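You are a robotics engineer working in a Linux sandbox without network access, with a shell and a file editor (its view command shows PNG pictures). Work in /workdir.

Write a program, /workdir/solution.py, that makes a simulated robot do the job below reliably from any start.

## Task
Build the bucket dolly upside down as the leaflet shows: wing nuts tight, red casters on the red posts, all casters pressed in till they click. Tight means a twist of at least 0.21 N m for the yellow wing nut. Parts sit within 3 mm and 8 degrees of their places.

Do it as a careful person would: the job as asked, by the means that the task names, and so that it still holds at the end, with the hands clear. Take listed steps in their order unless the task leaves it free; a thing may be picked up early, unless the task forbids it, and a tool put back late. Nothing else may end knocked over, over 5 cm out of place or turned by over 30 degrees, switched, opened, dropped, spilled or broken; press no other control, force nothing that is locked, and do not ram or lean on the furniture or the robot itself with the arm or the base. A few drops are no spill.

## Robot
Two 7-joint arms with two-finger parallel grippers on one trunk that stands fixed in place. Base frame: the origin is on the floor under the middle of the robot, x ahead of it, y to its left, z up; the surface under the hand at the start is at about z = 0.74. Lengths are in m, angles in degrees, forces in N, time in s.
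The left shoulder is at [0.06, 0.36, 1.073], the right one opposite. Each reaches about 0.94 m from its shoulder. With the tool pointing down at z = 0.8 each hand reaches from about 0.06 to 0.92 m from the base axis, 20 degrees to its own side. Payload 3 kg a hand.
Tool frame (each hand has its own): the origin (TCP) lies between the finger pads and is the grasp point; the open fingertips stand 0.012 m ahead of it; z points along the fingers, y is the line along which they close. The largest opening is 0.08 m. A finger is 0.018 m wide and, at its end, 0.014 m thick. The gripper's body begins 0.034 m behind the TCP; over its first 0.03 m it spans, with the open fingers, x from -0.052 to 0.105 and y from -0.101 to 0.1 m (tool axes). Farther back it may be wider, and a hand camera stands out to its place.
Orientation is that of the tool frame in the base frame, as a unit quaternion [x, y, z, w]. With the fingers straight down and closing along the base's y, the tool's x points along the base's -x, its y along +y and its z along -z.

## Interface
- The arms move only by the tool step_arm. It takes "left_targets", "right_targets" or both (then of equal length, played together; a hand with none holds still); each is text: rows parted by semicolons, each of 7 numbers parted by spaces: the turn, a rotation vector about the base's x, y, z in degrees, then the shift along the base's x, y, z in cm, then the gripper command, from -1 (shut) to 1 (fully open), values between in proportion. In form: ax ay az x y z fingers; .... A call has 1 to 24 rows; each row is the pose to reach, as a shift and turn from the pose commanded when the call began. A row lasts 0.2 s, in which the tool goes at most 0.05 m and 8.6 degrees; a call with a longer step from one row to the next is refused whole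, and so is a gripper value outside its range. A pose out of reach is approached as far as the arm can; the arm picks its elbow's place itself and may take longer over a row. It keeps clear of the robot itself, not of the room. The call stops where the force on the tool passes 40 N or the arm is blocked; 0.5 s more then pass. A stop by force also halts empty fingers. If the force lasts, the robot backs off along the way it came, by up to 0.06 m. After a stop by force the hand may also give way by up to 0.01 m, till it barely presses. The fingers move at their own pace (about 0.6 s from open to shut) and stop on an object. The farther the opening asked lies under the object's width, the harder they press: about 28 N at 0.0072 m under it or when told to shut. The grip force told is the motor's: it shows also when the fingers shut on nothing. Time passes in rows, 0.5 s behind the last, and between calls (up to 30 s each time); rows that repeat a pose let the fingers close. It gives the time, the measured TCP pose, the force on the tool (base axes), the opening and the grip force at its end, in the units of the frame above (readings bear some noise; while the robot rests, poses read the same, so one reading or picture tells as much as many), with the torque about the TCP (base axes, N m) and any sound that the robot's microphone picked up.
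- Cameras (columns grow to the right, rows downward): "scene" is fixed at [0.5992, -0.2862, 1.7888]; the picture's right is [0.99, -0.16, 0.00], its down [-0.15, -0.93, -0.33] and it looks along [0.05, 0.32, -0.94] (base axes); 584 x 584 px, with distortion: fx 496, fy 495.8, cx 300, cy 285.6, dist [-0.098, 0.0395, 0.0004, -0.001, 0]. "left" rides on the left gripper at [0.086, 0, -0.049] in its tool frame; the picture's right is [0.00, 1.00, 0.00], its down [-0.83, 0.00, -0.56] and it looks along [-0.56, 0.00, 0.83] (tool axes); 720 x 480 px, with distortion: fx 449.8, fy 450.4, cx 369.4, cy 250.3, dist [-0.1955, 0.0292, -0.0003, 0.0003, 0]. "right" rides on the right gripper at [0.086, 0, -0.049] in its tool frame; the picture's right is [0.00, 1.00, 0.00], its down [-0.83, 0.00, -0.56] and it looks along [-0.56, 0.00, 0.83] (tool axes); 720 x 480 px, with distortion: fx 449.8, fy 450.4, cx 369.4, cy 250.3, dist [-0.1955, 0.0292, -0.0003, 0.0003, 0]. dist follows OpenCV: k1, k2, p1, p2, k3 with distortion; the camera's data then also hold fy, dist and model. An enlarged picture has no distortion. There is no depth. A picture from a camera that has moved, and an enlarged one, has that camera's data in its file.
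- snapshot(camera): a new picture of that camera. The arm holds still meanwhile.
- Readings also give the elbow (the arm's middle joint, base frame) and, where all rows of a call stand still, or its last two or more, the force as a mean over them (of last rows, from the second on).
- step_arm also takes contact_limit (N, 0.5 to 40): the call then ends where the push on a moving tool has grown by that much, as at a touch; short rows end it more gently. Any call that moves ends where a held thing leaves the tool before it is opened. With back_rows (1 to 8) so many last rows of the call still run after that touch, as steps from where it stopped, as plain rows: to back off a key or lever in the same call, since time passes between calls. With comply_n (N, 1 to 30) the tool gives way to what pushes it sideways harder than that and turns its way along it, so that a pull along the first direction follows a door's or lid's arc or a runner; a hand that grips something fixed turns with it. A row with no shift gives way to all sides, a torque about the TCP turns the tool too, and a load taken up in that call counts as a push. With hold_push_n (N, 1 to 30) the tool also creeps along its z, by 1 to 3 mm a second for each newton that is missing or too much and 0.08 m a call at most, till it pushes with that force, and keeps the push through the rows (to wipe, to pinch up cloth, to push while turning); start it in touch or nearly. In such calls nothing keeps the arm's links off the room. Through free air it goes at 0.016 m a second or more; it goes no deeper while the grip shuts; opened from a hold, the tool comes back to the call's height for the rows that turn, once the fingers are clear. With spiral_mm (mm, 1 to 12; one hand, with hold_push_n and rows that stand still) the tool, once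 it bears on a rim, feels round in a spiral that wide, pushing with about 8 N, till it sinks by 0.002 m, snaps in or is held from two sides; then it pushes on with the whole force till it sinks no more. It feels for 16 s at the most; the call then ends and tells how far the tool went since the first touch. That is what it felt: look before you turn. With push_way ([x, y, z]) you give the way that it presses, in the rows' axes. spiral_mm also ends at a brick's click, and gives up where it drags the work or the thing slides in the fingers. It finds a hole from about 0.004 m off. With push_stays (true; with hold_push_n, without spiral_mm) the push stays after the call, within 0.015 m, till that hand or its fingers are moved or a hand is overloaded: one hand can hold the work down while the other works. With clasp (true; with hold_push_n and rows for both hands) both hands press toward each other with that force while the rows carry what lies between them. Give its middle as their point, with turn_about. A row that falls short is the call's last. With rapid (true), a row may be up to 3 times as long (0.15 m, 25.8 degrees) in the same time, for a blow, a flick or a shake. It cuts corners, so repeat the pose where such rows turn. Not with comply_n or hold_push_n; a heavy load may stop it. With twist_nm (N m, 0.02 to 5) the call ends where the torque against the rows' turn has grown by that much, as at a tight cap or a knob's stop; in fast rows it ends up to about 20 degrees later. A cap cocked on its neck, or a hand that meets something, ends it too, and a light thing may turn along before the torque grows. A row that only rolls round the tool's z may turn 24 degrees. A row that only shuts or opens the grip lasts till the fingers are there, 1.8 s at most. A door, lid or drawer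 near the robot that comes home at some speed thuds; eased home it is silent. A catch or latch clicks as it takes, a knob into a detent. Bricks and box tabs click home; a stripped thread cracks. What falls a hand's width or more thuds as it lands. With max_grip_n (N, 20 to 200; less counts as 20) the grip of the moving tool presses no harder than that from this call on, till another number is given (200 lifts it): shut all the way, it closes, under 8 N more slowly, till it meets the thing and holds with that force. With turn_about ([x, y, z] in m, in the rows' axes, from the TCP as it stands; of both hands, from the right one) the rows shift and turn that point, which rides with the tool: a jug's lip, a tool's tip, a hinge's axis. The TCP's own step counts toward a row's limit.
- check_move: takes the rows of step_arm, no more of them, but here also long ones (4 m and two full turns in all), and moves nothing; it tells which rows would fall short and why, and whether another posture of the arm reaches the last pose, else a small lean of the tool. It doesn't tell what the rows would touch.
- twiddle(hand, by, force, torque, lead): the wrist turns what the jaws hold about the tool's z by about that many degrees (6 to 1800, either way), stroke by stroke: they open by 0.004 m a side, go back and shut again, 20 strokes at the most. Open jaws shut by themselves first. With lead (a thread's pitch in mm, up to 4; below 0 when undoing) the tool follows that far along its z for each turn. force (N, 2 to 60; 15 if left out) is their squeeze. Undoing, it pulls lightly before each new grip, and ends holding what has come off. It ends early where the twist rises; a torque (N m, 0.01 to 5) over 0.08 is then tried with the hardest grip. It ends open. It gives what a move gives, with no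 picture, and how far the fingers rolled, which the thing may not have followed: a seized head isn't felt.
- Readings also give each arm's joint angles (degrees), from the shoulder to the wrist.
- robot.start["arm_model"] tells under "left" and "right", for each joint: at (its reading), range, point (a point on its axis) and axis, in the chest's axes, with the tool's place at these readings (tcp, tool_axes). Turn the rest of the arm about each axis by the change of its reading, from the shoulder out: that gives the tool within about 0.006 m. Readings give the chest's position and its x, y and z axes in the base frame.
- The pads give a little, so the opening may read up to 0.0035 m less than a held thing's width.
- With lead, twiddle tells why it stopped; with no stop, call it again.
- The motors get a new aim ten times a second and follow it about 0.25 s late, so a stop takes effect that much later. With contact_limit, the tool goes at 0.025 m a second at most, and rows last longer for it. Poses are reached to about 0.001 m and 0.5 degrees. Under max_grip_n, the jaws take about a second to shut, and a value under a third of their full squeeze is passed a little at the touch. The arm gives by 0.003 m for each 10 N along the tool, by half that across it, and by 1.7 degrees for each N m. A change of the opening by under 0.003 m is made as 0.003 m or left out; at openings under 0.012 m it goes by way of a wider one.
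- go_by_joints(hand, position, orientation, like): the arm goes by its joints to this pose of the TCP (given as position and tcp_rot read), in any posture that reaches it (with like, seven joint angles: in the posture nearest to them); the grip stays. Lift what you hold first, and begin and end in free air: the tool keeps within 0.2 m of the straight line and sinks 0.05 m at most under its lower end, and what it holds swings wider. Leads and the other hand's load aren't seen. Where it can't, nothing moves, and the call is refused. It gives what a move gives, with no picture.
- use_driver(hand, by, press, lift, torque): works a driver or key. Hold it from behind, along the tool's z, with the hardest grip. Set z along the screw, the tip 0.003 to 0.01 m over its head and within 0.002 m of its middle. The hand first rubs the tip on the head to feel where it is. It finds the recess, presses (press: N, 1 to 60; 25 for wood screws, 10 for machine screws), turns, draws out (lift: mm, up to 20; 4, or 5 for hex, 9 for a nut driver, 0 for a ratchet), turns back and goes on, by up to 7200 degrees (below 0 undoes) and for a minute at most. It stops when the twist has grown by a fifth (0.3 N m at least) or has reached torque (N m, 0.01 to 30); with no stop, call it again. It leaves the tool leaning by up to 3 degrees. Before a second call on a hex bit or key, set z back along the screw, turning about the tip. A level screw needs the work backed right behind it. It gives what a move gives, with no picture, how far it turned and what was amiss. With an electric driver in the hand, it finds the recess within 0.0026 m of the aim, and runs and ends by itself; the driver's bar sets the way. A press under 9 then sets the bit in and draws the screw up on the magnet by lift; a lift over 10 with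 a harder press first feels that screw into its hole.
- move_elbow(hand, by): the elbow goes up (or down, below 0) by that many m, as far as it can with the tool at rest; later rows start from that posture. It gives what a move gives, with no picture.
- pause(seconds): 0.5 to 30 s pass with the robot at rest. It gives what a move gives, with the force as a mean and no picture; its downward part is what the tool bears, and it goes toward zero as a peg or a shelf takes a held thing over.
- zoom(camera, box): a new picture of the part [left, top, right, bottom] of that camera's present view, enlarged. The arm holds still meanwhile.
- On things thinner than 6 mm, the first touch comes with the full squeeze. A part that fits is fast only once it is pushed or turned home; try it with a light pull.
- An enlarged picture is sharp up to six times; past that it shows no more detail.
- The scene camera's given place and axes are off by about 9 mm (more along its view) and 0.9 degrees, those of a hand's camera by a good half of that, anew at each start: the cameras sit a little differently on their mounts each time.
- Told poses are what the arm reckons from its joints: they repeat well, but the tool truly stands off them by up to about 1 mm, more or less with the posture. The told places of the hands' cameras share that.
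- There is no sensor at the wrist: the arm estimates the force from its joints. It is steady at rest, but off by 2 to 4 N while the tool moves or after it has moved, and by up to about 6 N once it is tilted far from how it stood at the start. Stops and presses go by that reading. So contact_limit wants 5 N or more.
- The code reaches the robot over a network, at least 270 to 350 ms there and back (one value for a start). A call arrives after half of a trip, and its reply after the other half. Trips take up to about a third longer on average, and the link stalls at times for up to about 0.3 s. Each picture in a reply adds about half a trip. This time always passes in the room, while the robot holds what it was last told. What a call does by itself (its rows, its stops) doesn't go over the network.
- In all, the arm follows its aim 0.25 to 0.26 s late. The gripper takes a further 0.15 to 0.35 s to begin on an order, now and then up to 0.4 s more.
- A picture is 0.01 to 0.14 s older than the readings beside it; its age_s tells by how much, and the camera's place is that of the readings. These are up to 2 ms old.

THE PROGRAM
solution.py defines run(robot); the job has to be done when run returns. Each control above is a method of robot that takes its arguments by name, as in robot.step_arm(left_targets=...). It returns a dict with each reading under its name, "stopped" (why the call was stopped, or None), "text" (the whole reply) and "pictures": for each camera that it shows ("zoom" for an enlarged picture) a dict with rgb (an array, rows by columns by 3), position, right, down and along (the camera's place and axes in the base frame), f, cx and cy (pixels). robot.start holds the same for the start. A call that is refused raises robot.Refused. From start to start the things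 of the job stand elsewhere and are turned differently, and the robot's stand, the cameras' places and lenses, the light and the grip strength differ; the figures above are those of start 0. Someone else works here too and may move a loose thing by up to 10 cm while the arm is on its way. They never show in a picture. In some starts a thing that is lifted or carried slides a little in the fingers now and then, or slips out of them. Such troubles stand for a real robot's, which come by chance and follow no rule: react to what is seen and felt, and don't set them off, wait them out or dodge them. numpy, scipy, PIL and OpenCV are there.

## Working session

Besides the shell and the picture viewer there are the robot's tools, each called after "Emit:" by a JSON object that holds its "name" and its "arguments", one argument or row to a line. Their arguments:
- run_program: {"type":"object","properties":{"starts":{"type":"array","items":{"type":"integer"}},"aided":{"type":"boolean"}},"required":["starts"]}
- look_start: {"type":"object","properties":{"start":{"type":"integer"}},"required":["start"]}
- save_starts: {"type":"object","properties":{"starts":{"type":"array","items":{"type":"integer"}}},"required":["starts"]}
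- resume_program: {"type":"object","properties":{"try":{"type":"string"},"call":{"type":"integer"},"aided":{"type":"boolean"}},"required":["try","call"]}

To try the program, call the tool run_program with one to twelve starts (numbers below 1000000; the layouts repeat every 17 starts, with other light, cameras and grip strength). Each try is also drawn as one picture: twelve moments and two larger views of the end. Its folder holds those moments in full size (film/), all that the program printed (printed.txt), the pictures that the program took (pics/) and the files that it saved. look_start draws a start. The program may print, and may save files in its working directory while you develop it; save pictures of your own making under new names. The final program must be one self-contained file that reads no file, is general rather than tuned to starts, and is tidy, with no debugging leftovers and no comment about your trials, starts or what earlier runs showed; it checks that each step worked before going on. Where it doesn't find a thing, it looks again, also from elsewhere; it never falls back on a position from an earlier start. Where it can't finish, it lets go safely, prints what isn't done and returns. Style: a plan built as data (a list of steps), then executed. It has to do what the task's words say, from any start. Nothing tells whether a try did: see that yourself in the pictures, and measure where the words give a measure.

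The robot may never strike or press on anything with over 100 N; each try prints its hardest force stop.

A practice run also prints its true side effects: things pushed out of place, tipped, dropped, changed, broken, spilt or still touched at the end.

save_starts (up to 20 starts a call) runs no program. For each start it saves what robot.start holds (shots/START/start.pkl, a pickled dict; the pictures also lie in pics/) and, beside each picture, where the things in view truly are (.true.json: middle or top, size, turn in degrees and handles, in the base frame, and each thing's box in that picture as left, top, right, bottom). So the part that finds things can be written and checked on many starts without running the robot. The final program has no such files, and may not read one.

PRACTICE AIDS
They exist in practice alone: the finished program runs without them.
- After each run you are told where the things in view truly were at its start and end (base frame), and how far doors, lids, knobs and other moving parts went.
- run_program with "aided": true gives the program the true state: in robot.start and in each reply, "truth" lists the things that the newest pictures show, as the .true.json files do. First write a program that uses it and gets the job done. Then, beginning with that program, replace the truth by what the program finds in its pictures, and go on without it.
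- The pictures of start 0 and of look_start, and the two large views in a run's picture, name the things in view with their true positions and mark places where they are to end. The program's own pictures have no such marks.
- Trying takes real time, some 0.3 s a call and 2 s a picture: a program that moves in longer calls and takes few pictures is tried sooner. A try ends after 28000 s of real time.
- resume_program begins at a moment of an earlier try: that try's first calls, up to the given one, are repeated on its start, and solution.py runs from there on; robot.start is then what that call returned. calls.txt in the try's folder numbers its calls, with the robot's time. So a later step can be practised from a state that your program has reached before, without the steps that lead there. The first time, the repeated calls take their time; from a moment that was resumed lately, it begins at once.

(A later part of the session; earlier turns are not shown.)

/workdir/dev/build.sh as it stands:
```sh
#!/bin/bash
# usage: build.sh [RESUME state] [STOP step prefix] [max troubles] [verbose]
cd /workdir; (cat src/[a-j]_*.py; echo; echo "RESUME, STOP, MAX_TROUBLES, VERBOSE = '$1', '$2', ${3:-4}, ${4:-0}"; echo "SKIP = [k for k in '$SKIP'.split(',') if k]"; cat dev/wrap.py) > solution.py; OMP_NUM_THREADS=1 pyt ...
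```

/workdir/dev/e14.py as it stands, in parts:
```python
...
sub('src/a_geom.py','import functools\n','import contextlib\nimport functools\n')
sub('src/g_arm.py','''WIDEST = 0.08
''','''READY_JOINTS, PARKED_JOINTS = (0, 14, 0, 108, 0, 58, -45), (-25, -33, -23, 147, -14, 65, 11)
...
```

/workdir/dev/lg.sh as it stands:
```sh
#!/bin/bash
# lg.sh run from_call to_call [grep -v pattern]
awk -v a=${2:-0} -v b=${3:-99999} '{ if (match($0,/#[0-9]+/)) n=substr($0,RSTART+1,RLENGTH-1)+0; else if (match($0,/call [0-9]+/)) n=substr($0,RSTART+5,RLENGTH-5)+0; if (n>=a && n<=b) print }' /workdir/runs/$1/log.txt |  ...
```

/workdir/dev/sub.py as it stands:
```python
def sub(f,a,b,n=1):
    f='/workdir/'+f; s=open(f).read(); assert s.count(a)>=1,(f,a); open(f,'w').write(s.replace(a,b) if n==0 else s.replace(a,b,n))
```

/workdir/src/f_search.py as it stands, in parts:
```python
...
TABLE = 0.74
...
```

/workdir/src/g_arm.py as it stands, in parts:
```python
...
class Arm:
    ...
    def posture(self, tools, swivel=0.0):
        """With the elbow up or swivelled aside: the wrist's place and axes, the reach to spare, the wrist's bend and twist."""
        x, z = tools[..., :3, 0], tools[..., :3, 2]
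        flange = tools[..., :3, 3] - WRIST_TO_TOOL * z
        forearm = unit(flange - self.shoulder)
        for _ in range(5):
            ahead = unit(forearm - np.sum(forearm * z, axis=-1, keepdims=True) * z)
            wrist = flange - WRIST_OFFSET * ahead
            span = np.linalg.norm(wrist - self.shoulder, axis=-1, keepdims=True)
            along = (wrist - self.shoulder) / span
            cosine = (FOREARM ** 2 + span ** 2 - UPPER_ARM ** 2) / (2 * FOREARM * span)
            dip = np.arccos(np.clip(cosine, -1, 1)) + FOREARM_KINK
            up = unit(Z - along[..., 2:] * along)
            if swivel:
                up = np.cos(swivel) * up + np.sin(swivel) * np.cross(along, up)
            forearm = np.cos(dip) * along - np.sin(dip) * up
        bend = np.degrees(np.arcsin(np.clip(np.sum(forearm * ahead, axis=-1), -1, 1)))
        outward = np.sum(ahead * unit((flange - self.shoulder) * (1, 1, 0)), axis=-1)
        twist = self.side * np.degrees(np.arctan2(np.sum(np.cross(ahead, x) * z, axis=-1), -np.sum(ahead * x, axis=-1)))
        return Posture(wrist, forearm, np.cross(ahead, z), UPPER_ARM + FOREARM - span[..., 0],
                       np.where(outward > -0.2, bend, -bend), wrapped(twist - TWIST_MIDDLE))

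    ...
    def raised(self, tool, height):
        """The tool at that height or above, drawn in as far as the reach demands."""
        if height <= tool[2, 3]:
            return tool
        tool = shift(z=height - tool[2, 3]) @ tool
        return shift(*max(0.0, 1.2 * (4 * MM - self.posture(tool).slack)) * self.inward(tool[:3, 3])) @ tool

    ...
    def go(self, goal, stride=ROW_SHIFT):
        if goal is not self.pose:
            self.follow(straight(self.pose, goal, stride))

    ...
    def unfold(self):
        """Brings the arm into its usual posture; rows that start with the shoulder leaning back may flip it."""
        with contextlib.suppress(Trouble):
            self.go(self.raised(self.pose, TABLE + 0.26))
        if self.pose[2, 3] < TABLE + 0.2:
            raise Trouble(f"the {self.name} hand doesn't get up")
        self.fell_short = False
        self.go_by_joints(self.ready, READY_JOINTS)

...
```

Emit:
{"name": "resume_program", "arguments": {
  "try": "runs/025_start123",
  "call": 349
}}

```text
start 123: the program ran to its end; ended at 1193 s after 112 calls; force stops 0; side effects: none; picture: runs/026_start123/film.png
truly, at the start (base frame, m): dolly base middle [0.715, -0.16, 0.773], turned -85.0 degrees; three-armed brace middle [0.81, 0.12, 0.755], turned -90.0 degrees; white caster socket middle [0.649, 0.12, 0.76], turned -43.0 degrees; white caster socket middle [0.612, 0.216, 0.756], turned 35.0 degrees; white caster socket middle [0.6, 0.07, 0.76], turned -90.0 degrees; white caster socket middle [0.664, 0.186, 0.76], turned -10.0 degrees; white caster socket middle [0.71, 0.171, 0.76], turned -52.0 degrees; yellow wing nut middle [0.696, 0.238, 0.749], turned 23.0 degrees; yellow wing nut middle [0.755,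 0.234, 0.749], turned -11.0 degrees; yellow wing nut middle [0.705, 0.07, 0.753], turned 0.0 degrees; grey caster middle [0.602, -0.398, 0.791], turned -90.0 degrees; red caster middle [0.666, -0.398, 0.791], turned -90.0 degrees; grey caster middle [0.783, -0.368, 0.76], turned -93.0 degrees; grey caster middle [0.809, -0.432, 0.76], turned -119.0 degrees; red caster middle [0.913, -0.439, 0.756], turned 106.0 degrees; grey socket tray middle [0.73, 0.12, 0.748], turned -90.0 degrees
truly, at the end (base frame, m): dolly base middle [0.712, -0.163, 0.773], turned -92.0 degrees; three-armed brace middle [0.692, -0.174, 0.787], turned 148.0 degrees; white caster socket middle [0.744, -0.035, 0.798], turned -47.0 degrees; white caster socket middle [0.834, -0.166, 0.798], turned 35.0 degrees; white caster socket middle [0.592, -0.08, 0.798], turned -88.0 degrees; white caster socket middle [0.737, -0.291, 0.798], turned -12.0 degrees; white caster socket middle [0.588, -0.239, 0.798], turned 164.0 degrees; yellow wing nut middle [0.672, -0.111, 0.791], turned -9.0 degrees; yellow wing nut middle [0.757, -0.164, 0.791], turned 0.0 degrees; yellow wing nut middle [0.669, -0.212, 0.791], turned -149.0 degrees; grey caster middle [0.834, -0.177, 0.833], turned -91.0 degrees; red caster middle [0.592, -0.091, 0.833], turned -92.0 degrees; grey caster middle [0.728, -0.286, 0.833], turned 149.0 degrees; grey caster middle [0.734, -0.038, 0.833], turned -167.0 degrees; red caster middle [0.578, -0.244, 0.833], turned -151.0 degrees; teal caster tray middle [0.73, -0.395, 0.757], turned -90.0 degrees
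stand the casters in the sockets, red on red: the right hand doesn't get up
get clear: the right arm fell short
```

```bash
cd /workdir; grep -v "snapshot\|zoom" runs/026_start123/log.txt | sed 's/TEXT.*right_joint angles/TEXT J/' | cut -c1-300 | head -30; grep -c go_b runs/026_start123/log.txt; grep go_b runs/026_start123/log.txt | cut -c1-260
```

```text
== stand the casters in the sockets, red on red [call 349, t 0, real 1534, cpu 2]
  place caster 2 c0.9 r (0.745,-0.043,0.851) lean 0@111 tw -19 bend 57 sl 53 t0 [1s]
      TEXT time_s: 879.6 | left_position: [0.2998, 0.6502, 1.0801] | left_tcp_rot: [-0.423, 0.906, -0.001, 0.0] | left_ft_force: [-1.6, -0.3, -0.5] | left_ft_torque: [0.11, -0.13, 0.02] | left_width: 0.0346 | left_gripper_force: 0.1 | left_joint angles: [-25.1, -33.6, -23.0, 147.3, -13.7, 64.9, 11.4
  TROUBLE the right hand doesn't get up
== get clear [call 350, t 880, real 1538, cpu 3]
    shut w 0.0305 F [0.9, -0.6, -1.0]
      TEXT time_s: 882.2 | left_position: [0.2998, 0.6503, 1.08] | left_tcp_rot: [-0.423, 0.906, -0.001, 0.0] | left_ft_force: [-0.8, 0.1, -0.2] | left_ft_torque: [0.05, -0.04, 0.01] | left_width: 0.0346 | left_gripper_force: 0.1 | left_joint angles: [-25.1, -33.6, -23.0, 147.3, -13.7, 64.9, 11.4] |
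  TROUBLE the right arm fell short
== stand the casters in the sockets, red on red [call 352, t 882, real 1543, cpu 3]
  place caster 1 c1.7 r (0.834,-0.174,0.851) lean 0@111 tw -30 bend 67 sl 11 t0 [0s]
      TEXT time_s: 883.7 | left_position: [0.2999, 0.6502, 1.0801] | left_tcp_rot: [-0.423, 0.906, -0.001, 0.0] | left_ft_force: [-0.8, -0.5, -0.3] | left_ft_torque: [0.09, -0.02, 0.04] | left_width: 0.0346 | left_gripper_force: 0.0 | left_joint angles: [-25.1, -33.6, -23.0, 147.3, -13.7, 64.9, 11.4
    #354 go_b r 1 {'hand': 'right', 'like': [0.0, 14.0, 0.0, 108.0, 0.0, 58.0, -45.0]}   p [0.6803, -0.3597, 1.0299] yaw 45.3 F [0.6, 0.1, -0.6] Tz 0.32 w 0.0305 J [0.3, 14.6, -0.3, 105.5, -0.1, 60.1, -45.2]
  held q 0.85 turn [-0.2, -0.2, -0.1] shift [-0.5, 0.1, 0.4]  joints [10.0, 62.0, 8.0, 47.0, -7.0, 71.0, -72.0]
  review base:0.78 | base [699.9, -161.8, 739.8] yaw -91.5 tilt 0.0 [1s]
  pin True [699.7, -162.2, 739.7] yaw -91.5 tilt 0.0
    #359 step r 6 {'contact_limit': 8.0}   p [0.8343, -0.1747, 0.8535] yaw 88.2 F [0.4, -2.2, -0.1] Tz 0.18 w 0.0305
  review base:0.77 socket t:0.56 grey cas:0.85 | base [700.0, -161.7, 739.9] yaw -91.5 tilt 0.0 [2s]
  seen grey caster q 0.85 [834.7, -165.2, 816.3] yaw -91.6 tilt 0.1  hand yaw 88.3
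  sits caster 1 True [-0.0, -0.2, 1.4] yaw -0.1 tilt 0.1
== stand the casters in the sockets, red on red [call 362, t 903, real 1594, cpu 7]
  pick red caster c2.8 w30/39 r (0.665,-0.396,0.811) lean 0@2 tw -48 bend 33 sl 199 part [665.5, -387.2, 775.2] yaw -90.2 tilt 0.3 [1s]
  review base:0.52 caster t:0.86 red cast:0.87 grey cas:0.81 grey cas:0.79 | base [699.7, -161.4, 739.5] yaw -91.5 tilt 0.0 [3s]
  seen red caster q 0.87 [665.9, -387.4, 774.9] yaw -90.2 tilt 0.1  hand yaw 89.8
  pick red caster c1.9 w30/39 r (0.666,-0.396,0.811) lean 0@-2 tw -48 bend 33 sl 198 part [665.9, -387.4, 774.9] yaw -90.2 tilt 0.1 [0s]
    #366 step r 7 {'contact_limit': 8.0}   p [0.6649, -0.3966, 0.8115] yaw 89.9 F [2.1, -0.8, 1.4] Tz 0.12 w 0.0405
    shut w 0.0305 F [1.3, -0.7, 1.7]
  grasped w 0.0305 f 30.0 joints [-11.0, 33.0, 7.0, 114.0, -7.0, 33.0, -89.0]
  place caster 3 c2.7 r (0.592,-0.088,0.851) lean 0@117 tw -16 bend 36 sl 209 t0 [1s]
  held q 0.90 turn [0.6, -0.3, 0.2] shift [-0.3, -0.3, 0.5]  joints [12.0, 22.0, 16.0, 117.0, -9.0, 42.0, -55.0]
  review base:0.81 socket t:0.57 | base [699.2, -161.6, 739.7] yaw -91.8 tilt 0.0 [1s]
1
    #354 go_b r 1 {'hand': 'right', 'like': [0.0, 14.0, 0.0, 108.0, 0.0, 58.0, -45.0]}   p [0.6803, -0.3597, 1.0299] yaw 45.3 F [0.6, 0.1, -0.6] Tz 0.32 w 0.0305 J [0.3, 14.6, -0.3, 105.5, -0.1, 60.1, -45.2]
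```

```bash
cd /workdir/dev; python - <<'EOF'
from sub import sub
sub('src/g_arm.py','''        with contextlib.suppress(Trouble):
            self.go(self.raised(self.pose, TABLE + 0.26))
''','''        for _ in range(5):
            with contextlib.suppress(Trouble):
                self.go(self.raised(self.pose, TABLE + 0.26))
                break
''')
EOF
cd ..; dev/build.sh '' '' 14
```

```text
built
```

Emit:
{"name": "run_program", "arguments": {
  "starts": [128,129,130,131,134,135,136,140]
}}

```text
start 128: the program ran to its end; ended at 1019 s after 335 calls; force stops 0; side effects: none; picture: runs/027_start128/film.png
truly, at the start (base frame, m): dolly base middle [0.765, -0.086, 0.773], turned -92.0 degrees; three-armed brace middle [0.81, 0.17, 0.755], turned -90.0 degrees; white caster socket middle [0.586, 0.242, 0.76], turned -176.0 degrees; white caster socket middle [0.651, 0.288, 0.756], turned 57.0 degrees; white caster socket middle [0.6, 0.12, 0.76], turned -90.0 degrees; white caster socket middle [0.773, 0.284, 0.756], turned 160.0 degrees; white caster socket middle [0.633, 0.18, 0.76], turned 34.0 degrees; yellow wing nut middle [0.679, 0.219, 0.753], turned -86.0 degrees; yellow wing nut middle [0.698, 0.18, 0.753], turned 2.0 degrees; yellow wing nut middle [0.705, 0.12, 0.753], turned 0.0 degrees; grey caster middle [0.602, -0.348, 0.791], turned -90.0 degrees; red caster middle [0.67, -0.423, 0.755], turned -117.0 degrees; grey caster middle [0.774, -0.355, 0.759], turned 16.0 degrees; grey caster middle [0.863, -0.41, 0.763], turned 70.0 degrees; red caster middle [0.881, -0.316, 0.766], turned 38.0 degrees; teal caster tray middle [0.73, -0.345, 0.757], turned -90.0 degrees
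truly, at the end (base frame, m): dolly base middle [0.69, -0.12, 0.773], turned -94.0 degrees; three-armed brace middle [0.692, -0.12, 0.787], turned -94.0 degrees; white caster socket middle [0.586, 0.242, 0.76], turned -176.0 degrees; white caster socket middle [0.651, 0.288, 0.756], turned 57.0 degrees; white caster socket middle [0.601, 0.12, 0.76], turned -90.0 degrees; white caster socket middle [0.773, 0.284, 0.756], turned 160.0 degrees; white caster socket middle [0.633, 0.18, 0.76], turned 34.0 degrees; yellow wing nut middle [0.55, 0.169, 0.748], turned -167.0 degrees; yellow wing nut middle [0.651, -0.067, 0.797], turned -4.0 degrees; yellow wing nut middle [0.645, -0.168, 0.797], turned -3.0 degrees; grey caster middle [0.602, -0.348, 0.791], turned -90.0 degrees; red caster middle [0.67, -0.423, 0.755], turned -117.0 degrees; grey caster middle [0.774, -0.355, 0.759], turned 16.0 degrees; grey caster middle [0.863, -0.41, 0.763], turned 70.0 degrees; red caster middle [0.77, -0.491, 0.756], turned 180.0 degrees
bring far parts nearer: the part is no longer there
set the wing nuts on the studs: stopped in row 21 (left hand): the held thing left the tool; the commanded pose is now the measured one
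set the wing nuts on the studs: no grasp brings the nut to its seat
set the wing nuts on the studs: no grasp brings the nut to its seat
set the wing nuts on the studs: the nut isn't in the fingers as meant
set the wing nuts on the studs: the nut isn't in the fingers as meant
set the wing nuts on the studs: stopped in row 11 (right hand): the held thing left the tool; the commanded pose is now the measured one
set the wing nuts on the studs: the nut isn't where it was
set the wing nuts on the studs: the nut isn't where it was
set the wing nuts on the studs: the nut isn't in the fingers as meant
set the wing nuts on the studs: the nut isn't in the fingers as meant
set the wing nuts on the studs: no grasp brings the nut to its seat
set the wing nuts on the studs: no grasp brings the nut to its seat
set the wing nuts on the studs: no grasp brings the nut to its seat
set the wing nuts on the studs: no grasp brings the nut to its seat

start 129: the program ran to its end; ended at 1279 s after 496 calls; force stops 1, the hardest at 40 N; side effects: none; picture: runs/027_start129/film.png
truly, at the start (base frame, m): dolly base middle [0.739, -0.143, 0.773], turned -90.0 degrees; three-armed brace middle [0.81, 0.12, 0.755], turned -90.0 degrees; white caster socket middle [0.787, 0.234, 0.756], turned -116.0 degrees; white caster socket middle [0.6, 0.12, 0.76], turned -90.0 degrees; white caster socket middle [0.6, 0.07, 0.76], turned -90.0 degrees; white caster socket middle [0.683, 0.185, 0.76], turned -53.0 degrees; white caster socket middle [0.583, 0.215, 0.756], turned 116.0 degrees; yellow wing nut middle [0.684, 0.238, 0.749], turned -140.0 degrees; yellow wing nut middle [0.705, 0.12, 0.753], turned 0.0 degrees; yellow wing nut middle [0.705, 0.07, 0.753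], turned 0.0 degrees; grey caster middle [0.602, -0.398, 0.791], turned -90.0 degrees; red caster middle [0.665, -0.434, 0.76], turned -135.0 degrees; grey caster middle [0.811, -0.48, 0.756], turned -102.0 degrees; grey caster middle [0.815, -0.364, 0.763], turned 160.0 degrees; red caster middle [0.918, -0.422, 0.758], turned -136.0 degrees; teal caster tray middle [0.73, -0.395, 0.757], turned -90.0 degrees
truly, at the end (base frame, m): dolly base middle [0.715, -0.15, 0.773], turned -95.0 degrees; three-armed brace middle [0.694, -0.161, 0.787], turned 145.0 degrees; white caster socket middle [0.733, -0.28, 0.798], turned -124.0 degrees; yellow wing nut middle [0.669, -0.196, 0.791], turned -99.0 degrees; yellow wing nut middle [0.678, -0.096, 0.791], turned -36.0 degrees; yellow wing nut middle [0.76, -0.154, 0.791], turned -151.0 degrees; grey caster middle [0.754, -0.035, 0.831], turned -95.0 degrees; red caster middle [0.577, -0.223, 0.831], turned -155.0 degrees; grey caster middle [0.722, -0.279, 0.831], turned 175.0 degrees; grey caster middle [0.826, -0.162, 0.831], turned -170.0 degrees; red caster middle [0.59, -0.059, 0.831], turned 175.0 degrees
The dolly is built.

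start 130: the program ran to its end; ended at 1194 s after 488 calls; force stops 2, the hardest at 40 N; side effects: none; picture: runs/027_start130/film.png
truly, at the start (base frame, m): dolly base middle [0.661, -0.097, 0.773], turned -179.0 degrees; three-armed brace middle [0.81, 0.17, 0.755], turned -90.0 degrees; white caster socket middle [0.87, 0.286, 0.756], turned 50.0 degrees; white caster socket middle [0.651, 0.219, 0.76], turned -151.0 degrees; white caster socket middle [0.6, 0.12, 0.76], turned -90.0 degrees; white caster socket middle [0.751, 0.274, 0.756], turned 1.0 degrees; white caster socket middle [0.561, 0.209, 0.756], turned -89.0 degrees; yellow wing nut middle [0.7, 0.28, 0.749], turned 107.0 degrees; yellow wing nut middle [0.581, 0.285, 0.749], turned 26.0 degrees; yellow wing nut middle [0.705, 0.12, 0.753], turned 0.0 degrees; grey caster middle [0.595, -0.354, 0.791], turned -88.0 degrees; red caster middle [0.675, -0.325, 0.76], turned -174.0 degrees; grey caster middle [0.746, -0.436, 0.756], turned -147.0 degrees; grey caster middle [0.822, -0.374, 0.759], turned 70.0 degrees; red caster middle [0.893, -0.399, 0.756], turned 118.0 degrees; teal caster tray middle [0.723, -0.347, 0.757], turned -88.0 degrees
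truly, at the end (base frame, m): dolly base middle [0.676, -0.107, 0.773], turned 176.0 degrees; three-armed brace middle [0.677, -0.109, 0.787], turned 176.0 degrees; white caster socket middle [0.668, -0.229, 0.798], turned 48.0 degrees; white caster socket middle [0.802, -0.145, 0.798], turned -91.0 degrees; yellow wing nut middle [0.629, -0.062, 0.791], turned 56.0 degrees; yellow wing nut middle [0.673, -0.152, 0.791], turned 0.0 degrees; yellow wing nut middle [0.73, -0.069, 0.791], turned -43.0 degrees; grey caster middle [0.802, -0.156, 0.831], turned -94.0 degrees; red caster middle [0.595, 0.021, 0.831], turned 176.0 degrees; grey caster middle [0.658, -0.223, 0.831], turned 146.0 degrees; grey caster middle [0.536, -0.129, 0.831], turned -168.0 degrees; red caster middle [0.754, 0.01, 0.831], turned 176.0 degrees
set the wing nuts on the studs: the nut isn't in the fingers as meant
The dolly is built.

start 131: the program ran to its end; ended at 1247 s after 507 calls; force stops 0; side effects: none; picture: runs/027_start131/film.png
truly, at the start (base frame, m): dolly base middle [0.742, -0.144, 0.773], turned -88.0 degrees; three-armed brace middle [0.825, 0.104, 0.755], turned -85.0 degrees; white caster socket middle [0.559, 0.178, 0.756], turned 127.0 degrees; white caster socket middle [0.83, 0.237, 0.756], turned 148.0 degrees; white caster socket middle [0.6, 0.07, 0.76], turned -90.0 degrees; white caster socket middle [0.616, 0.235, 0.756], turned 109.0 degrees; white caster socket middle [0.62, 0.137, 0.76], turned 39.0 degrees; yellow wing nut middle [0.731, 0.119, 0.753], turned -13.0 degrees; yellow wing nut middle [0.558, 0.109, 0.749], turned -96.0 degrees; yellow wing nut middle [0.705, 0.07, 0.753], turned 0.0 degrees; grey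 caster middle [0.598, -0.392, 0.791], turned -90.0 degrees; red caster middle [0.753, -0.364, 0.762], turned 160.0 degrees; grey caster middle [0.821, -0.495, 0.756], turned -177.0 degrees; grey caster middle [0.903, -0.451, 0.76], turned 170.0 degrees; red caster middle [0.855, -0.348, 0.762], turned 81.0 degrees; grey socket tray middle [0.73, 0.119, 0.748], turned -90.0 degrees
truly, at the end (base frame, m): dolly base middle [0.719, -0.153, 0.773], turned -95.0 degrees; three-armed brace middle [0.699, -0.164, 0.787], turned 145.0 degrees; white caster socket middle [0.758, -0.027, 0.798], turned 123.0 degrees; white caster socket middle [0.738, -0.283, 0.798], turned 145.0 degrees; yellow wing nut middle [0.682, -0.1, 0.791], turned -44.0 degrees; yellow wing nut middle [0.764, -0.157, 0.791], turned -138.0 degrees; yellow wing nut middle [0.674, -0.2, 0.791], turned -11.0 degrees; grey caster middle [0.758, -0.038, 0.831], turned -94.0 degrees; red caster middle [0.581, -0.219, 0.831], turned 161.0 degrees; grey caster middle [0.83, -0.162, 0.831], turned 176.0 degrees; grey caster middle [0.727, -0.28, 0.831], turned 160.0 degrees; red caster middle [0.593, -0.066, 0.831], turned -169.0 degrees
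The dolly is built.

start 134: the program ran to its end; ended at 1250 s after 497 calls; force stops 0; side effects: none; picture: runs/027_start134/film.png
truly, at the start (base frame, m): dolly base middle [0.748, -0.021, 0.773], turned -89.0 degrees; three-armed brace middle [0.81, 0.27, 0.755], turned -90.0 degrees; white caster socket middle [0.647, 0.368, 0.756], turned 34.0 degrees; white caster socket middle [0.572, 0.369, 0.756], turned -8.0 degrees; white caster socket middle [0.6, 0.22, 0.76], turned -90.0 degrees; white caster socket middle [0.657, 0.301, 0.76], turned -25.0 degrees; white caster socket middle [0.718, 0.389, 0.756], turned -107.0 degrees; yellow wing nut middle [0.799, 0.385, 0.749], turned -104.0 degrees; yellow wing nut middle [0.72, 0.301, 0.753], turned -30.0 degrees; yellow wing nut middle [0.705, 0.22, 0.753], turned 0.0 degrees; grey caster middle [0.602, -0.248, 0.791], turned -90.0 degrees; red caster middle [0.666, -0.248, 0.791], turned -90.0 degrees; grey caster middle [0.755, -0.329, 0.755], turned -41.0 degrees; grey caster middle [0.794, -0.248, 0.791], turned -90.0 degrees; red caster middle [0.899, -0.298, 0.763], turned 154.0 degrees; grey socket tray middle [0.73, 0.27, 0.748], turned -90.0 degrees
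truly, at the end (base frame, m): dolly base middle [0.687, -0.076, 0.773], turned -95.0 degrees; three-armed brace middle [0.688, -0.076, 0.787], turned -95.0 degrees; white caster socket middle [0.808, -0.086, 0.798], turned -12.0 degrees; white caster socket middle [0.705, -0.205, 0.798], turned -96.0 degrees; yellow wing nut middle [0.641, -0.122, 0.791], turned -135.0 degrees; yellow wing nut middle [0.732, -0.079, 0.791], turned -72.0 degrees; yellow wing nut middle [0.649, -0.022, 0.791], turned -22.0 degrees; grey caster middle [0.725, 0.039, 0.831], turned -95.0 degrees; red caster middle [0.571, 0.003, 0.831], turned -95.0 degrees; grey caster middle [0.695, -0.211, 0.831], turned -154.0 degrees; grey caster middle [0.807, -0.097, 0.831], turned -94.0 degrees; red caster middle [0.557, -0.155, 0.831], turned -94.0 degrees
The dolly is built.

start 135: the program ran to its end; ended at 1256 s after 492 calls; force stops 1, the hardest at 40 N; side effects: none; picture: runs/027_start135/film.png
truly, at the start (base frame, m): dolly base middle [0.754, -0.059, 0.773], turned -90.0 degrees; three-armed brace middle [0.81, 0.22, 0.755], turned -90.0 degrees; white caster socket middle [0.83, 0.336, 0.756], turned -1.0 degrees; white caster socket middle [0.6, 0.22, 0.76], turned -90.0 degrees; white caster socket middle [0.6, 0.17, 0.76], turned -90.0 degrees; white caster socket middle [0.629, 0.273, 0.76], turned -23.0 degrees; white caster socket middle [0.585, 0.282, 0.76], turned -102.0 degrees; yellow wing nut middle [0.72, 0.29, 0.753], turned -49.0 degrees; yellow wing nut middle [0.641, 0.317, 0.749], turned -14.0 degrees; yellow wing nut middle [0.705, 0.17, 0.753], turned 0.0 degrees; grey caster middle [0.602, -0.298, 0.791], turned -90.0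 degrees; red caster middle [0.693, -0.288, 0.76], turned 159.0 degrees; grey caster middle [0.676, -0.381, 0.756], turned -19.0 degrees; grey caster middle [0.794, -0.298, 0.791], turned -90.0 degrees; red caster middle [0.875, -0.272, 0.766], turned -177.0 degrees; grey socket tray middle [0.73, 0.22, 0.748], turned -90.0 degrees
truly, at the end (base frame, m): dolly base middle [0.702, -0.085, 0.773], turned -99.0 degrees; three-armed brace middle [0.704, -0.086, 0.787], turned -99.0 degrees; white caster socket middle [0.75, 0.038, 0.798], turned -4.0 degrees; white caster socket middle [0.71, -0.216, 0.798], turned 14.0 degrees; white caster socket middle [0.822, -0.104, 0.798], turned -99.0 degrees; yellow wing nut middle [0.653, -0.128, 0.791], turned -84.0 degrees; yellow wing nut middle [0.746, -0.092, 0.791], turned -61.0 degrees; yellow wing nut middle [0.668, -0.029, 0.791], turned -36.0 degrees; grey caster middle [0.751, 0.027, 0.831], turned -84.0 degrees; red caster middle [0.583, 0.017, 0.831], turned 157.0 degrees; grey caster middle [0.7, -0.22, 0.831], turned -159.0 degrees; grey caster middle [0.821, -0.115, 0.831], turned -99.0 degrees; red caster middle [0.559, -0.148, 0.831], turned -159.0 degrees
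tighten wing nut 1: the left arm fell short
stand the casters in the sockets, red on red: stopped in row 4 (right hand): the held thing left the tool; the commanded pose is now the measured one
The dolly is built.

start 136: the program ran to its end; ended at 1389 s after 543 calls; force stops 2, the hardest at 40 N; side effects: none; picture: runs/027_start136/film.png
truly, at the start (base frame, m): dolly base middle [0.737, -0.006, 0.773], turned 3.0 degrees; three-armed brace middle [0.81, 0.27, 0.755], turned -90.0 degrees; white caster socket middle [0.847, 0.375, 0.756], turned -90.0 degrees; white caster socket middle [0.69, 0.387, 0.756], turned 63.0 degrees; white caster socket middle [0.6, 0.22, 0.76], turned -90.0 degrees; white caster socket middle [0.617, 0.269, 0.76], turned 17.0 degrees; white caster socket middle [0.556, 0.254, 0.756], turned 74.0 degrees; yellow wing nut middle [0.575, 0.385, 0.749], turned -83.0 degrees; yellow wing nut middle [0.743, 0.384, 0.749], turned 135.0 degrees; yellow wing nut middle [0.705, 0.22, 0.753], turned 0.0 degrees; grey caster middle [0.602, -0.248, 0.791], turned -90.0 degrees; red caster middle [0.806, -0.344, 0.756], turned 5.0 degrees; grey caster middle [0.726, -0.271, 0.759], turned 46.0 degrees; grey caster middle [0.834, -0.248, 0.76], turned 0.0 degrees; red caster middle [0.917, -0.274, 0.756], turned -45.0 degrees; teal caster tray middle [0.73, -0.245, 0.757], turned -90.0 degrees
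truly, at the end (base frame, m): dolly base middle [0.691, 0.021, 0.773], turned -1.0 degrees; three-armed brace middle [0.678, 0.001, 0.787], turned 118.0 degrees; white caster socket middle [0.768, -0.103, 0.798], turned -92.0 degrees; white caster socket middle [0.82, 0.048, 0.798], turned -22.0 degrees; yellow wing nut middle [0.64, -0.02, 0.791], turned -119.0 degrees; yellow wing nut middle [0.741, -0.022, 0.791], turned 113.0 degrees; yellow wing nut middle [0.692, 0.066, 0.791], turned -32.0 degrees; grey caster middle [0.829, 0.041, 0.831], turned -32.0 degrees; red caster middle [0.599, -0.102, 0.831], turned -166.0 degrees; grey caster middle [0.552, 0.053, 0.831], turned 179.0 degrees; grey caster middle [0.683, 0.146, 0.831], turned 164.0 degrees; red caster middle [0.761, -0.095, 0.831], turned 133.0 degrees
bring far parts nearer: the red caster isn't in the fingers as meant
bring far parts nearer: the red caster isn't in the fingers as meant
bring far parts nearer: the red caster isn't in the fingers as meant
The dolly is built.

start 140: the program ran to its end; ended at 1360 s after 539 calls; force stops 2, the hardest at 40 N; side effects: none; picture: runs/027_start140/film.png
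truly, at the start (base frame, m): dolly base middle [0.715, -0.16, 0.773], turned -85.0 degrees; three-armed brace middle [0.81, 0.12, 0.755], turned -90.0 degrees; white caster socket middle [0.649, 0.12, 0.76], turned -43.0 degrees; white caster socket middle [0.612, 0.216, 0.756], turned 35.0 degrees; white caster socket middle [0.6, 0.07, 0.76], turned -90.0 degrees; white caster socket middle [0.664, 0.186, 0.76], turned -10.0 degrees; white caster socket middle [0.71, 0.171, 0.76], turned -52.0 degrees; yellow wing nut middle [0.696, 0.238, 0.749], turned 23.0 degrees; yellow wing nut middle [0.755, 0.234, 0.749], turned -11.0 degrees; yellow wing nut middle [0.705, 0.07, 0.753], turned 0.0 degrees; grey caster middle [0.602, -0.398, 0.791], turned -90.0 degrees; red caster middle [0.666, -0.398, 0.791], turned -90.0 degrees; grey caster middle [0.783, -0.368, 0.76], turned -93.0 degrees; grey caster middle [0.809, -0.432, 0.76], turned -119.0 degrees; red caster middle [0.913, -0.439, 0.756], turned 106.0 degrees; grey socket tray middle [0.73, 0.12, 0.748], turned -90.0 degrees
truly, at the end (base frame, m): dolly base middle [0.715, -0.155, 0.773], turned -89.0 degrees; three-armed brace middle [0.696, -0.168, 0.787], turned 151.0 degrees; yellow wing nut middle [0.76, -0.153, 0.791], turned 114.0 degrees; yellow wing nut middle [0.674, -0.206, 0.791], turned 21.0 degrees; yellow wing nut middle [0.672, -0.105, 0.791], turned -27.0 degrees; grey caster middle [0.741, -0.036, 0.831], turned -89.0 degrees; red caster middle [0.591, -0.089, 0.831], turned -89.0 degrees; grey caster middle [0.737, -0.285, 0.831], turned -163.0 degrees; grey caster middle [0.829, -0.144, 0.831], turned 137.0 degrees; red caster middle [0.584, -0.237, 0.831], turned -178.0 degrees
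bring far parts nearer: stopped in row 5 (right hand): the held thing left the tool; the commanded pose is now the measured one
bring far parts nearer: stopped in row 5 (right hand): the held thing left the tool; the commanded pose is now the measured one
The dolly is built.
```

```bash
cd /workdir; n=$(grep -n "left the tool" runs/027_start128/log.txt | head -1 | cut -d: -f1); sed -n "$((n-14)),\$p" runs/027_start128/log.txt | grep -v "snapshot\|zoom\|go_b\|review\|get clear" | sed "s/; the commanded pose is now the measured one//; s/'contact_limit'/cl/; s/joints.*//" | cut -c1-175 | head -120
```

```text
  seen nut q 0.83 [642.6, -169.2, 787.7] yaw -2.4 tilt 0.3  hand yaw -92.6
  sits wing nut 3 True [0.5, 0.1, 6.6] yaw 90.3 tilt 0.3
== set the wing nuts on the studs [call 111, t 296, real 701, cpu 115]
  pick nut c4.6 w30/39 l (0.682,0.219,0.768) lean 10@-175 tw -122 bend 48 sl 128 part [679.7, 219.1, 743.8] yaw 94.0 tilt 0.2 [0s]
  seen nut q 0.91 [678.1, 218.5, 743.6] yaw 94.0 tilt 0.6  hand yaw -176.4
  pick nut c3.1 w30/39 l (0.681,0.219,0.768) lean 11@-176 tw -122 bend 49 sl 127 part [678.1, 218.5, 743.6] yaw 94.0 tilt 0.6 [0s]
    #115 step l 7 {cl: 8.0}   p [0.6797, 0.2188, 0.7675] yaw -175.9 F [0.8, 0.3, -1.2] Tz -0.17 w 0.039
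    shut w 0.0293 F [0.9, 0.2, -1.2]
  grasped w 0.0293 f 38.5 
  place wing nut 1 c1.9 l (0.730,-0.121,0.805) lean 10@-33 tw 48 bend 52 sl 12 t0 [0s]
    #118 step l 21 {} stopped in row 21 (left hand): the held thing left the tool  p [0.7291, -0.1219, 0.8365] yaw -32.4 F [1.3, -0.2, -0.4] Tz -0.05 w 0.0
  TROUBLE stopped in row 21 (left hand): the held thing left the tool
    shut w 0.0 F [1.3, -0.3, -0.4]
    shut w 0.0 F [1.3, -0.3, -0.3]
== find the parts [call 121, t 320, real 739, cpu 117]
  seek nut 1 [[688.0, -79.0, 787.0, 84]] [4s]
== set the wing nuts on the studs [call 126, t 326, real 776, cpu 131]
  pick nut c21.0 w30/36 l (0.690,-0.080,0.801) lean 10@10 tw 21 bend 43 sl 59 part [684.4, -74.3, 786.0] yaw 38.6 tilt 83.7 [5s]
  seen nut q 0.81 [684.7, -73.2, 783.9] yaw 40.0 tilt 88.0  hand yaw -67.5
  TROUBLE no grasp brings the nut to its seat
== find the parts [call 131, t 359, real 821, cpu 139]
== set the wing nuts on the studs [call 136, t 364, real 848, cpu 149]
  pick nut c24.2 w30/36 r (0.694,-0.087,0.800) lean 33@89 tw 103 bend 39 sl 131 part [684.9, -74.1, 784.5] yaw 38.8 tilt 85.1 [4s]
  seen nut q 0.78 [684.8, -74.1, 787.8] yaw 39.8 tilt 85.9  hand yaw -81.4
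  pick nut c19.3 w30/36 r (0.691,-0.079,0.802) lean 7@19 tw -45 bend 31 sl 137 part [684.8, -74.1, 787.8] yaw 39.8 tilt 85.9 [0s]
  seen nut q 0.85 [684.9, -74.0, 784.9] yaw 38.7 tilt 92.5  hand yaw 114.8
  TROUBLE no grasp brings the nut to its seat
== find the parts [call 144, t 400, real 896, cpu 156]
== set the wing nuts on the studs [call 149, t 405, real 924, cpu 166]
  pick nut c24.7 w30/36 r (0.695,-0.088,0.800) lean 37@96 tw 101 bend 47 sl 119 part [684.3, -74.0, 785.3] yaw 39.2 tilt 90.3 [5s]
  seen nut q 0.79 [684.7, -74.1, 786.3] yaw 39.1 tilt 91.6  hand yaw -79.3
  pick nut c22.2 w30/36 r (0.694,-0.086,0.801) lean 30@87 tw 107 bend 37 sl 133 part [684.7, -74.1, 786.3] yaw 39.1 tilt 91.6 [0s]
    #154 step r 7 {cl: 8.0}   p [0.6937, -0.0858, 0.7998] yaw -81.9 F [0.4, 0.1, -1.4] Tz 0.27 w 0.0363
    shut w 0.0 F [0.3, -0.1, -1.2]
  TROUBLE the nut isn't in the fingers as meant
    shut w 0.0 F [0.3, -0.1, -1.2]
== find the parts [call 157, t 440, real 971, cpu 172]
  seek nut 1 [[690.0, -70.0, 786.0, 73]] [6s]
== set the wing nuts on the studs [call 162, t 444, real 1005, cpu 190]
  pick nut c16.2 w30/37 l (0.702,-0.070,0.794) lean 17@9 tw -74 bend 36 sl 67 part [684.1, -69.8, 784.4] yaw 85.5 tilt 73.2 [6s]
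  seek nut 1 [[690.0, -69.0, 786.0, 92]] [0s]
  seen nut q 0.69 [684.1, -68.5, 786.3] yaw 86.8 tilt 92.3  hand yaw -170.1
  pick nut c14.9 w30/37 l (0.698,-0.070,0.793) lean 5@94 tw -87 bend 62 sl 23 part [684.1, -68.5, 786.3] yaw 86.8 tilt 92.3 [0s]
    #167 step l 7 {cl: 8.0}   p [0.6981, -0.0706, 0.7934] yaw -168.7 F [-0.1, 1.5, 0.6] Tz -0.02 w 0.0359
    shut w 0.0207 F [0.6, 0.7, 4.7]
  TROUBLE the nut isn't in the fingers as meant
== find the parts [call 170, t 488, real 1059, cpu 197]
== set the wing nuts on the studs [call 176, t 495, real 1086, cpu 207]
  pick nut c18.3 w30/37 r (0.697,-0.073,0.794) lean 5@160 tw 55 bend 50 sl 90 part [683.0, -71.2, 785.5] yaw 84.7 tilt 87.2 [5s]
  seen nut q 0.86 [683.4, -70.9, 783.4] yaw 84.6 tilt 87.0  hand yaw 10.3
  pick nut c16.8 w30/37 r (0.698,-0.072,0.792) lean 5@160 tw 55 bend 49 sl 90 part [683.4, -70.9, 783.4] yaw 84.6 tilt 87.0 [0s]
    #181 step r 7 {cl: 8.0}   p [0.6977, -0.0728, 0.7913] yaw 10.3 F [0.5, 0.2, -0.1] Tz 0.1 w 0.0371
    shut w 0.0296 F [0.3, 0.2, -0.3]
  grasped w 0.0296 f 37.9 
  place a free spot c15.6 r (0.544,0.180,0.755) lean 10@-0 tw -75 bend 34 sl 92 t90 [6s]
    #184 step r 13 {} stopped in row 11 (right hand): the held thing left the tool  p [0.6225, 0.0504, 0.8255] yaw 93.8 F [-0.9, -0.8, 0.2] Tz -0.08 w 0.0
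  TROUBLE stopped in row 11 (right hand): the held thing left the tool
    shut w 0.0 F [-0.6, -1.2, -0.3]
    shut w 0.0 F [-0.6, -1.2, -0.3]
== find the parts [call 187, t 538, real 1144, cpu 219]
  seek nut 1 [[601.0, 95.0, 750.0, 0]] [1s]
== set the wing nuts on the studs [call 192, t 542, real 1168, cpu 228]
  pick nut c11.9 w16/25 l (0.601,0.095,0.765) lean 0@-131 tw -17 bend 28 sl 195 part [600.6, 94.7, 744.0] yaw 91.6 tilt 0.1 [4s]
  seek nut 1 [] [1s]
  TROUBLE the nut isn't where it was
== find the parts [call 197, t 569, real 1197, cpu 234]
  seek nut 1 [[598.0, 90.0, 763.0, 147]] [5s]
== set the wing nuts on the studs [call 202, t 574, real 1226, cpu 250]
  pick nut c18.6 w4/13 l (0.599,0.069,0.763) lean 5@-143 tw -21 bend 33 sl 177 part [598.6, 93.1, 768.1] yaw -84.7 tilt 147.0 [7s]
  seek nut 1 [[600.0, 91.0, 760.0, 146]] [2s]
  seen nut q 0.64 [599.6, 94.5, 765.2] yaw -76.4 tilt 146.0  hand yaw -87.0
  pick nut c19.0 w4/13 l (0.603,0.071,0.763) lean 24@-95 tw -53 bend 29 sl 188 part [599.6, 94.5, 765.2] yaw -76.4 tilt 146.0 [1s]
    #207 step l 7 {cl: 8.0}   p [0.6032, 0.0724, 0.763] yaw -79.5 F [1.5, 0.9, -0.9] Tz -0.03 w 0.0129
    shut w 0.0031 F [1.6, 0.9, -1.0]
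  grasped w 0.0031 f 37.9 
  place a free spot c8.5 l (0.558,0.164,0.761) lean 24@-80 tw -61 bend 22 sl 259 t146 [6s]
  held q 0.71 turn [-0.9, 24.0, 0.5] shift [-1.3, 0.2, -1.2]  
  place a free spot c6.5 l (0.559,0.161,0.756) lean 24@-80 tw -61 bend 21 sl 256 t169 [0s]
    #213 step l 2 {cl: 6}   p [0.5583, 0.1607, 0.7692] yaw -64.4 F [0.4, 0.3, -0.4] Tz 0.19 w 0.0031
  seek nut 1 [[557.0, 161.0, 753.0, 179]] [2s]
  seen nut q 0.96 [557.0, 161.3, 758.6] yaw 113.8 tilt 179.3  hand yaw -64.3
== set the wing nuts on the studs [call 216, t 636, real 1332, cpu 280]
  pick nut c21.6 w30/36 l (0.551,0.160,0.755) lean 1@-82 tw 74 bend 19 sl 265 part [557.0, 161.3, 758.6] yaw 113.8 tilt 179.3 [6s]
  seen nut q 0.92 [557.4, 161.1, 758.0] yaw 112.8 tilt 179.3  hand yaw 8.8
  pick nut c21.0 w30/36 l (0.552,0.160,0.754) lean 1@-42 tw 74 bend 18 sl 265 part [557.4, 161.1, 758.0] yaw 112.8 tilt 179.3 [1s]
    #220 step l 7 {cl: 8.0}   p [0.5514, 0.1602, 0.7544] yaw 7.8 F [0.4, 0.6, 0.0] Tz -0.11 w 0.0363
    shut w 0.0289 F [0.3, 0.6, 0.0]
  grasped w 0.0289 f 38.2 
  place a free spot c6.0 l (0.544,0.179,0.755) lean 1@138 tw 74 bend 19 sl 274 t179 [6s]
  held q 0.64 turn [-1.1, 34.8, 0.1] shift [-1.5, -0.3, 3.4]  
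  place a free spot c29.1 l (0.849,0.224,0.758) lean 55@-74 tw 107 bend 56 sl 26 t90 [0s]
  held q 0.91 turn [-2.0, -32.8, -13.2] shift [1.0, 0.6, -3.3]  
  place a free spot c12.1 l (0.779,0.220,0.761) lean 55@31 tw -0 bend 38 sl 109 t123 [0s]
  held q 0.86 turn [-0.1, 0.3, -0.4] shift [-0.2, -0.0, 0.1]  
    #233 step l 4 {cl: 6}   p [0.7797, 0.2203, 0.763] yaw -149.8 F [-2.5, 2.1, 2.8] Tz -0.55 w 0.0285
  seek nut 1 [] [1s]
  TROUBLE the nut isn't where it was
== find the parts [call 238, t 707, real 1461, cpu 304]
  seek nut 1 [[775.0, 209.0, 762.0, 118]] [4s]
== set the wing nuts on the studs [call 245, t 719, real 1500, cpu 319]
  pick nut c20.1 w16/23 l (0.775,0.208,0.765) lean 15@130 tw -66 bend 69 sl 25 part [779.8, 212.5, 764.8] yaw -91.1 tilt 118.2 [7s]
  seek nut 1 [[776.0, 212.0, 751.0, 93]] [1s]
  seen nut q 0.90 [771.4, 207.7, 751.0] yaw 131.0 tilt 92.6  hand yaw -129.3
  pick nut c16.4 w30/36 l (0.778,0.213,0.761) lean 6@156 tw -80 bend 58 sl 44 part [771.4, 207.7, 751.0] yaw 131.0 tilt 92.6 [5s]
    #250 step l 7 {cl: 8.0}   p [0.7775, 0.2133, 0.761] yaw -138.3 F [1.0, 0.9, -0.4] Tz -0.02 w 0.0355
    shut w 0.0203 F [0.9, 2.3, 5.9]
  TROUBLE the nut isn't in the fingers as meant
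== find the parts [call 253, t 765, real 1561, cpu 334]
== set the wing nuts on the studs [call 259, t 772, real 1591, cpu 345]
  pick nut c17.2 w30/36 l (0.782,0.217,0.761) lean 6@56 tw 103 bend 44 sl 70 part [771.6, 208.7, 749.6] yaw 132.1 tilt 84.7 [5s]
  seen nut q 0.83 [771.9, 208.4, 750.7] yaw 130.5 tilt 86.3  hand yaw 40.9
  pick nut c15.3 w30/36 l (0.783,0.218,0.759) lean 6@-137 tw 94 bend 54 sl 49 part [771.9, 208.4, 750.7] yaw 130.5 tilt 86.3 [0s]
    #264 step l 7 {cl: 8.0}   p [0.7831, 0.2187, 0.7595] yaw 42.1 F [0.2, 1.2, -1.4] Tz 0.07 w 0.0363
    shut w 0.0285 F [0.2, 1.1, -1.4]
  grasped w 0.0285 f 37.9 
  place a free spot c13.4 l (0.744,0.142,0.759) lean 10@-15 tw -131 bend 27 sl 111 t90 [7s]
  held q 0.87 turn [-12.9, 6.0, -0.3] shift [0.5, 0.4, -0.6]  
  place a free spot c8.1 l (0.684,0.125,0.760) lean 9@135 tw 25 bend 50 sl 101 t96 [0s]
  held q 0.87 turn [-0.4, -0.7, 0.0] shift [-0.4, -0.1, 0.2]  
    #273 step l 4 {cl: 6}   p [0.6842, 0.1256, 0.7601] yaw -44.5 F [0.2, 1.4, -0.7] Tz -0.18 w 0.0285
```

```bash
cd /workdir; W=170 dev/lg.sh 027_start128 273 400 "review\|get clear\|go_b\|shut" | sed 's/joints.*//' | head -40; ls runs/027_start128/ov | tr '\n' ' '
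```

```text
    #273 step l 4 {cl: 6}   p [0.6842, 0.1256, 0.7601] yaw -44.5 F [0.2, 1.4, -0.7] Tz -0.18 w 0.0285
  seen nut q 0.83 [671.9, 136.6, 750.9] yaw 45.9 tilt 88.3  hand yaw -44.5
== set the wing nuts on the studs [call 276, t 835, real 1691, cpu 364]
  pick nut c16.7 w30/36 l (0.682,0.128,0.765) lean 11@36 tw 38 bend 29 sl 150 part [671.9, 136.6, 750.9] yaw 45.9 tilt 88.3 [5s]
  seen nut q 0.88 [672.3, 136.9, 750.6] yaw 45.6 tilt 88.3  hand yaw -44.8
  pick nut c16.1 w30/36 l (0.683,0.128,0.765) lean 10@35 tw 36 bend 29 sl 149 part [672.3, 136.9, 750.6] yaw 45.6 tilt 88.3 [0s]
    #280 step l 7 {cl: 8.0}   p [0.6823, 0.1283, 0.7649] yaw -44.7 F [-0.3, 1.4, 0.7] Tz -0.07 w 0.0355
  TROUBLE the nut isn't in the fingers as meant
== find the parts [call 283, t 854, real 1720, cpu 371]
== set the wing nuts on the studs [call 288, t 858, real 1743, cpu 382]
  pick nut c18.9 w30/36 r (0.684,0.128,0.764) lean 10@64 tw 122 bend 43 sl 36 part [672.4, 137.7, 751.3] yaw 44.9 tilt 93.0 [6s]
  seen nut q 0.87 [672.3, 137.2, 750.5] yaw 46.0 tilt 87.4  hand yaw -44.2
  pick nut c15.5 w30/36 r (0.682,0.127,0.759) lean 3@-17 tw 130 bend 57 sl 15 part [672.3, 137.2, 750.5] yaw 46.0 tilt 87.4 [0s]
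    #293 step r 7 {cl: 8.0}   p [0.6816, 0.1271, 0.7584] yaw -44.7 F [-0.1, 0.2, 0.7] Tz 0.02 w 0.0359
  grasped w 0.0285 f 38.3 
  place a free spot c15.9 r (0.545,0.171,0.756) lean 0@-180 tw -72 bend 44 sl 78 t90 [7s]
  held q 0.93 turn [-11.8, 3.0, 1.3] shift [0.0, 0.3, -1.1]  
  place a free spot c6.2 r (0.554,0.172,0.755) lean 0@-120 tw 62 bend 45 sl 71 t93 [0s]
  held q 0.68 turn [-0.0, -0.2, -0.4] shift [-0.0, -0.2, 0.1]  
    #302 step r 2 {cl: 6}   p [0.5545, 0.172, 0.7651] yaw 29.0 F [-0.7, -1.3, 0.4] Tz -0.03 w 0.0285
  seen nut q 0.89 [541.5, 164.7, 747.3] yaw 119.7 tilt 87.2  hand yaw 28.9
== set the wing nuts on the studs [call 305, t 925, real 1857, cpu 405]
  pick nut c17.0 w30/37 r (0.548,0.170,0.755) lean 1@1 tw 78 bend 42 sl 80 part [541.5, 164.7, 747.3] yaw 119.7 tilt 87.2 [6s]
  seen nut q 0.90 [541.4, 164.6, 747.1] yaw 119.1 tilt 88.4  hand yaw 15.2
  pick nut c15.1 w30/37 r (0.548,0.170,0.755) lean 1@-69 tw 79 bend 45 sl 76 part [541.4, 164.6, 747.1] yaw 119.1 tilt 88.4 [0s]
    #309 step r 7 {cl: 8.0}   p [0.5474, 0.1694, 0.7543] yaw 14.8 F [-0.8, 0.4, 0.5] Tz -0.02 w 0.0386
  grasped w 0.0293 f 37.9 
  place a free spot c13.9 r (0.551,0.170,0.756) lean 0@-180 tw -88 bend 44 sl 75 t90 [7s]
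  held q 0.89 turn [-12.5, 1.8, -11.9] shift [-1.1, -2.9, -0.2]  
  place a free spot c6.1 r (0.549,0.168,0.755) lean 0@80 tw 3 bend 43 sl 79 t90 [0s]
  held q 0.92 turn [-0.4, 0.2, -0.3] shift [-0.4, -0.2, 0.3]  
    #317 step r 2 {cl: 6}   p [0.5489, 0.1672, 0.765] yaw 89.2 F [0.1, -0.8, 1.5] Tz -0.06 w 0.0293
  seen nut q 0.83 [552.1, 160.0, 746.7] yaw -166.4 tilt 87.2  hand yaw 89.3
== set the wing nuts on the studs [call 320, t 969, real 1949, cpu 425]
  TROUBLE no grasp brings the nut to its seat
== find the parts [call 322, t 977, real 1962, cpu 430]
== set the wing nuts on the studs [call 327, t 982, real 1991, cpu 439]
  TROUBLE no grasp brings the nut to its seat
== find the parts [call 327, t 982, real 1997, cpu 444]
== set the wing nuts on the studs [call 331, t 982, real 2034, cpu 455]
0034.jpg 0045.jpg 0052.jpg 0057.jpg 0059.jpg 0071.jpg 0077.jpg 0083.jpg 0085.jpg 0091.jpg 0097.jpg 0099.jpg 0105.jpg 0111.jpg 0113.jpg 0129.jpg 0139.jpg 0142.jpg 0152.jpg 0165.jpg 0179.jpg 0205.jpg 0211.jpg 0216.jpg 0218.jpg 0224.jpg 0226.jpg 0231.jpg 0248.jpg 0262.jpg 0269.jpg 0271.jpg 0276.jpg 0278.jpg 0291.jpg 0298.jpg 0300.jpg 0305.jpg 0307.jpg 0313.jpg 0315.jpg 0320.jpg 
```

```bash
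cd /workdir/dev; python - <<'EOF'
import cv2,numpy as np
ims=[]
for c in (129,165,205,216,224,226,248,269,276,298,305,313):
    im=cv2.imread(f'../runs/027_start128/ov/{c:04}.jpg'); 
    g=cv2.inRange(cv2.cvtColor(im,cv2.COLOR_BGR2HSV),(15,150,90),(35,255,255)); g[:,:200]=0; g[:,520:]=0; g=cv2.blur(g,(61,61)); y,x=np.unravel_index(g.argmax(),g.shape)
    y=np.clip(y,100,380); x=np.clip(x,130,590); cr=cv2.resize(im[y-100:y+100,x-130:x+130],None,fx=1.3,fy=1.3); cv2.putText(cr,str(c),(5,20),0,.7,(0,0,255),2); ims.append(cr)
cv2.imwrite('v.png',np.vstack([np.hstack(ims[i:i+4]) for i in (0,4,8)]))
EOF
```

```text
(no output)
```

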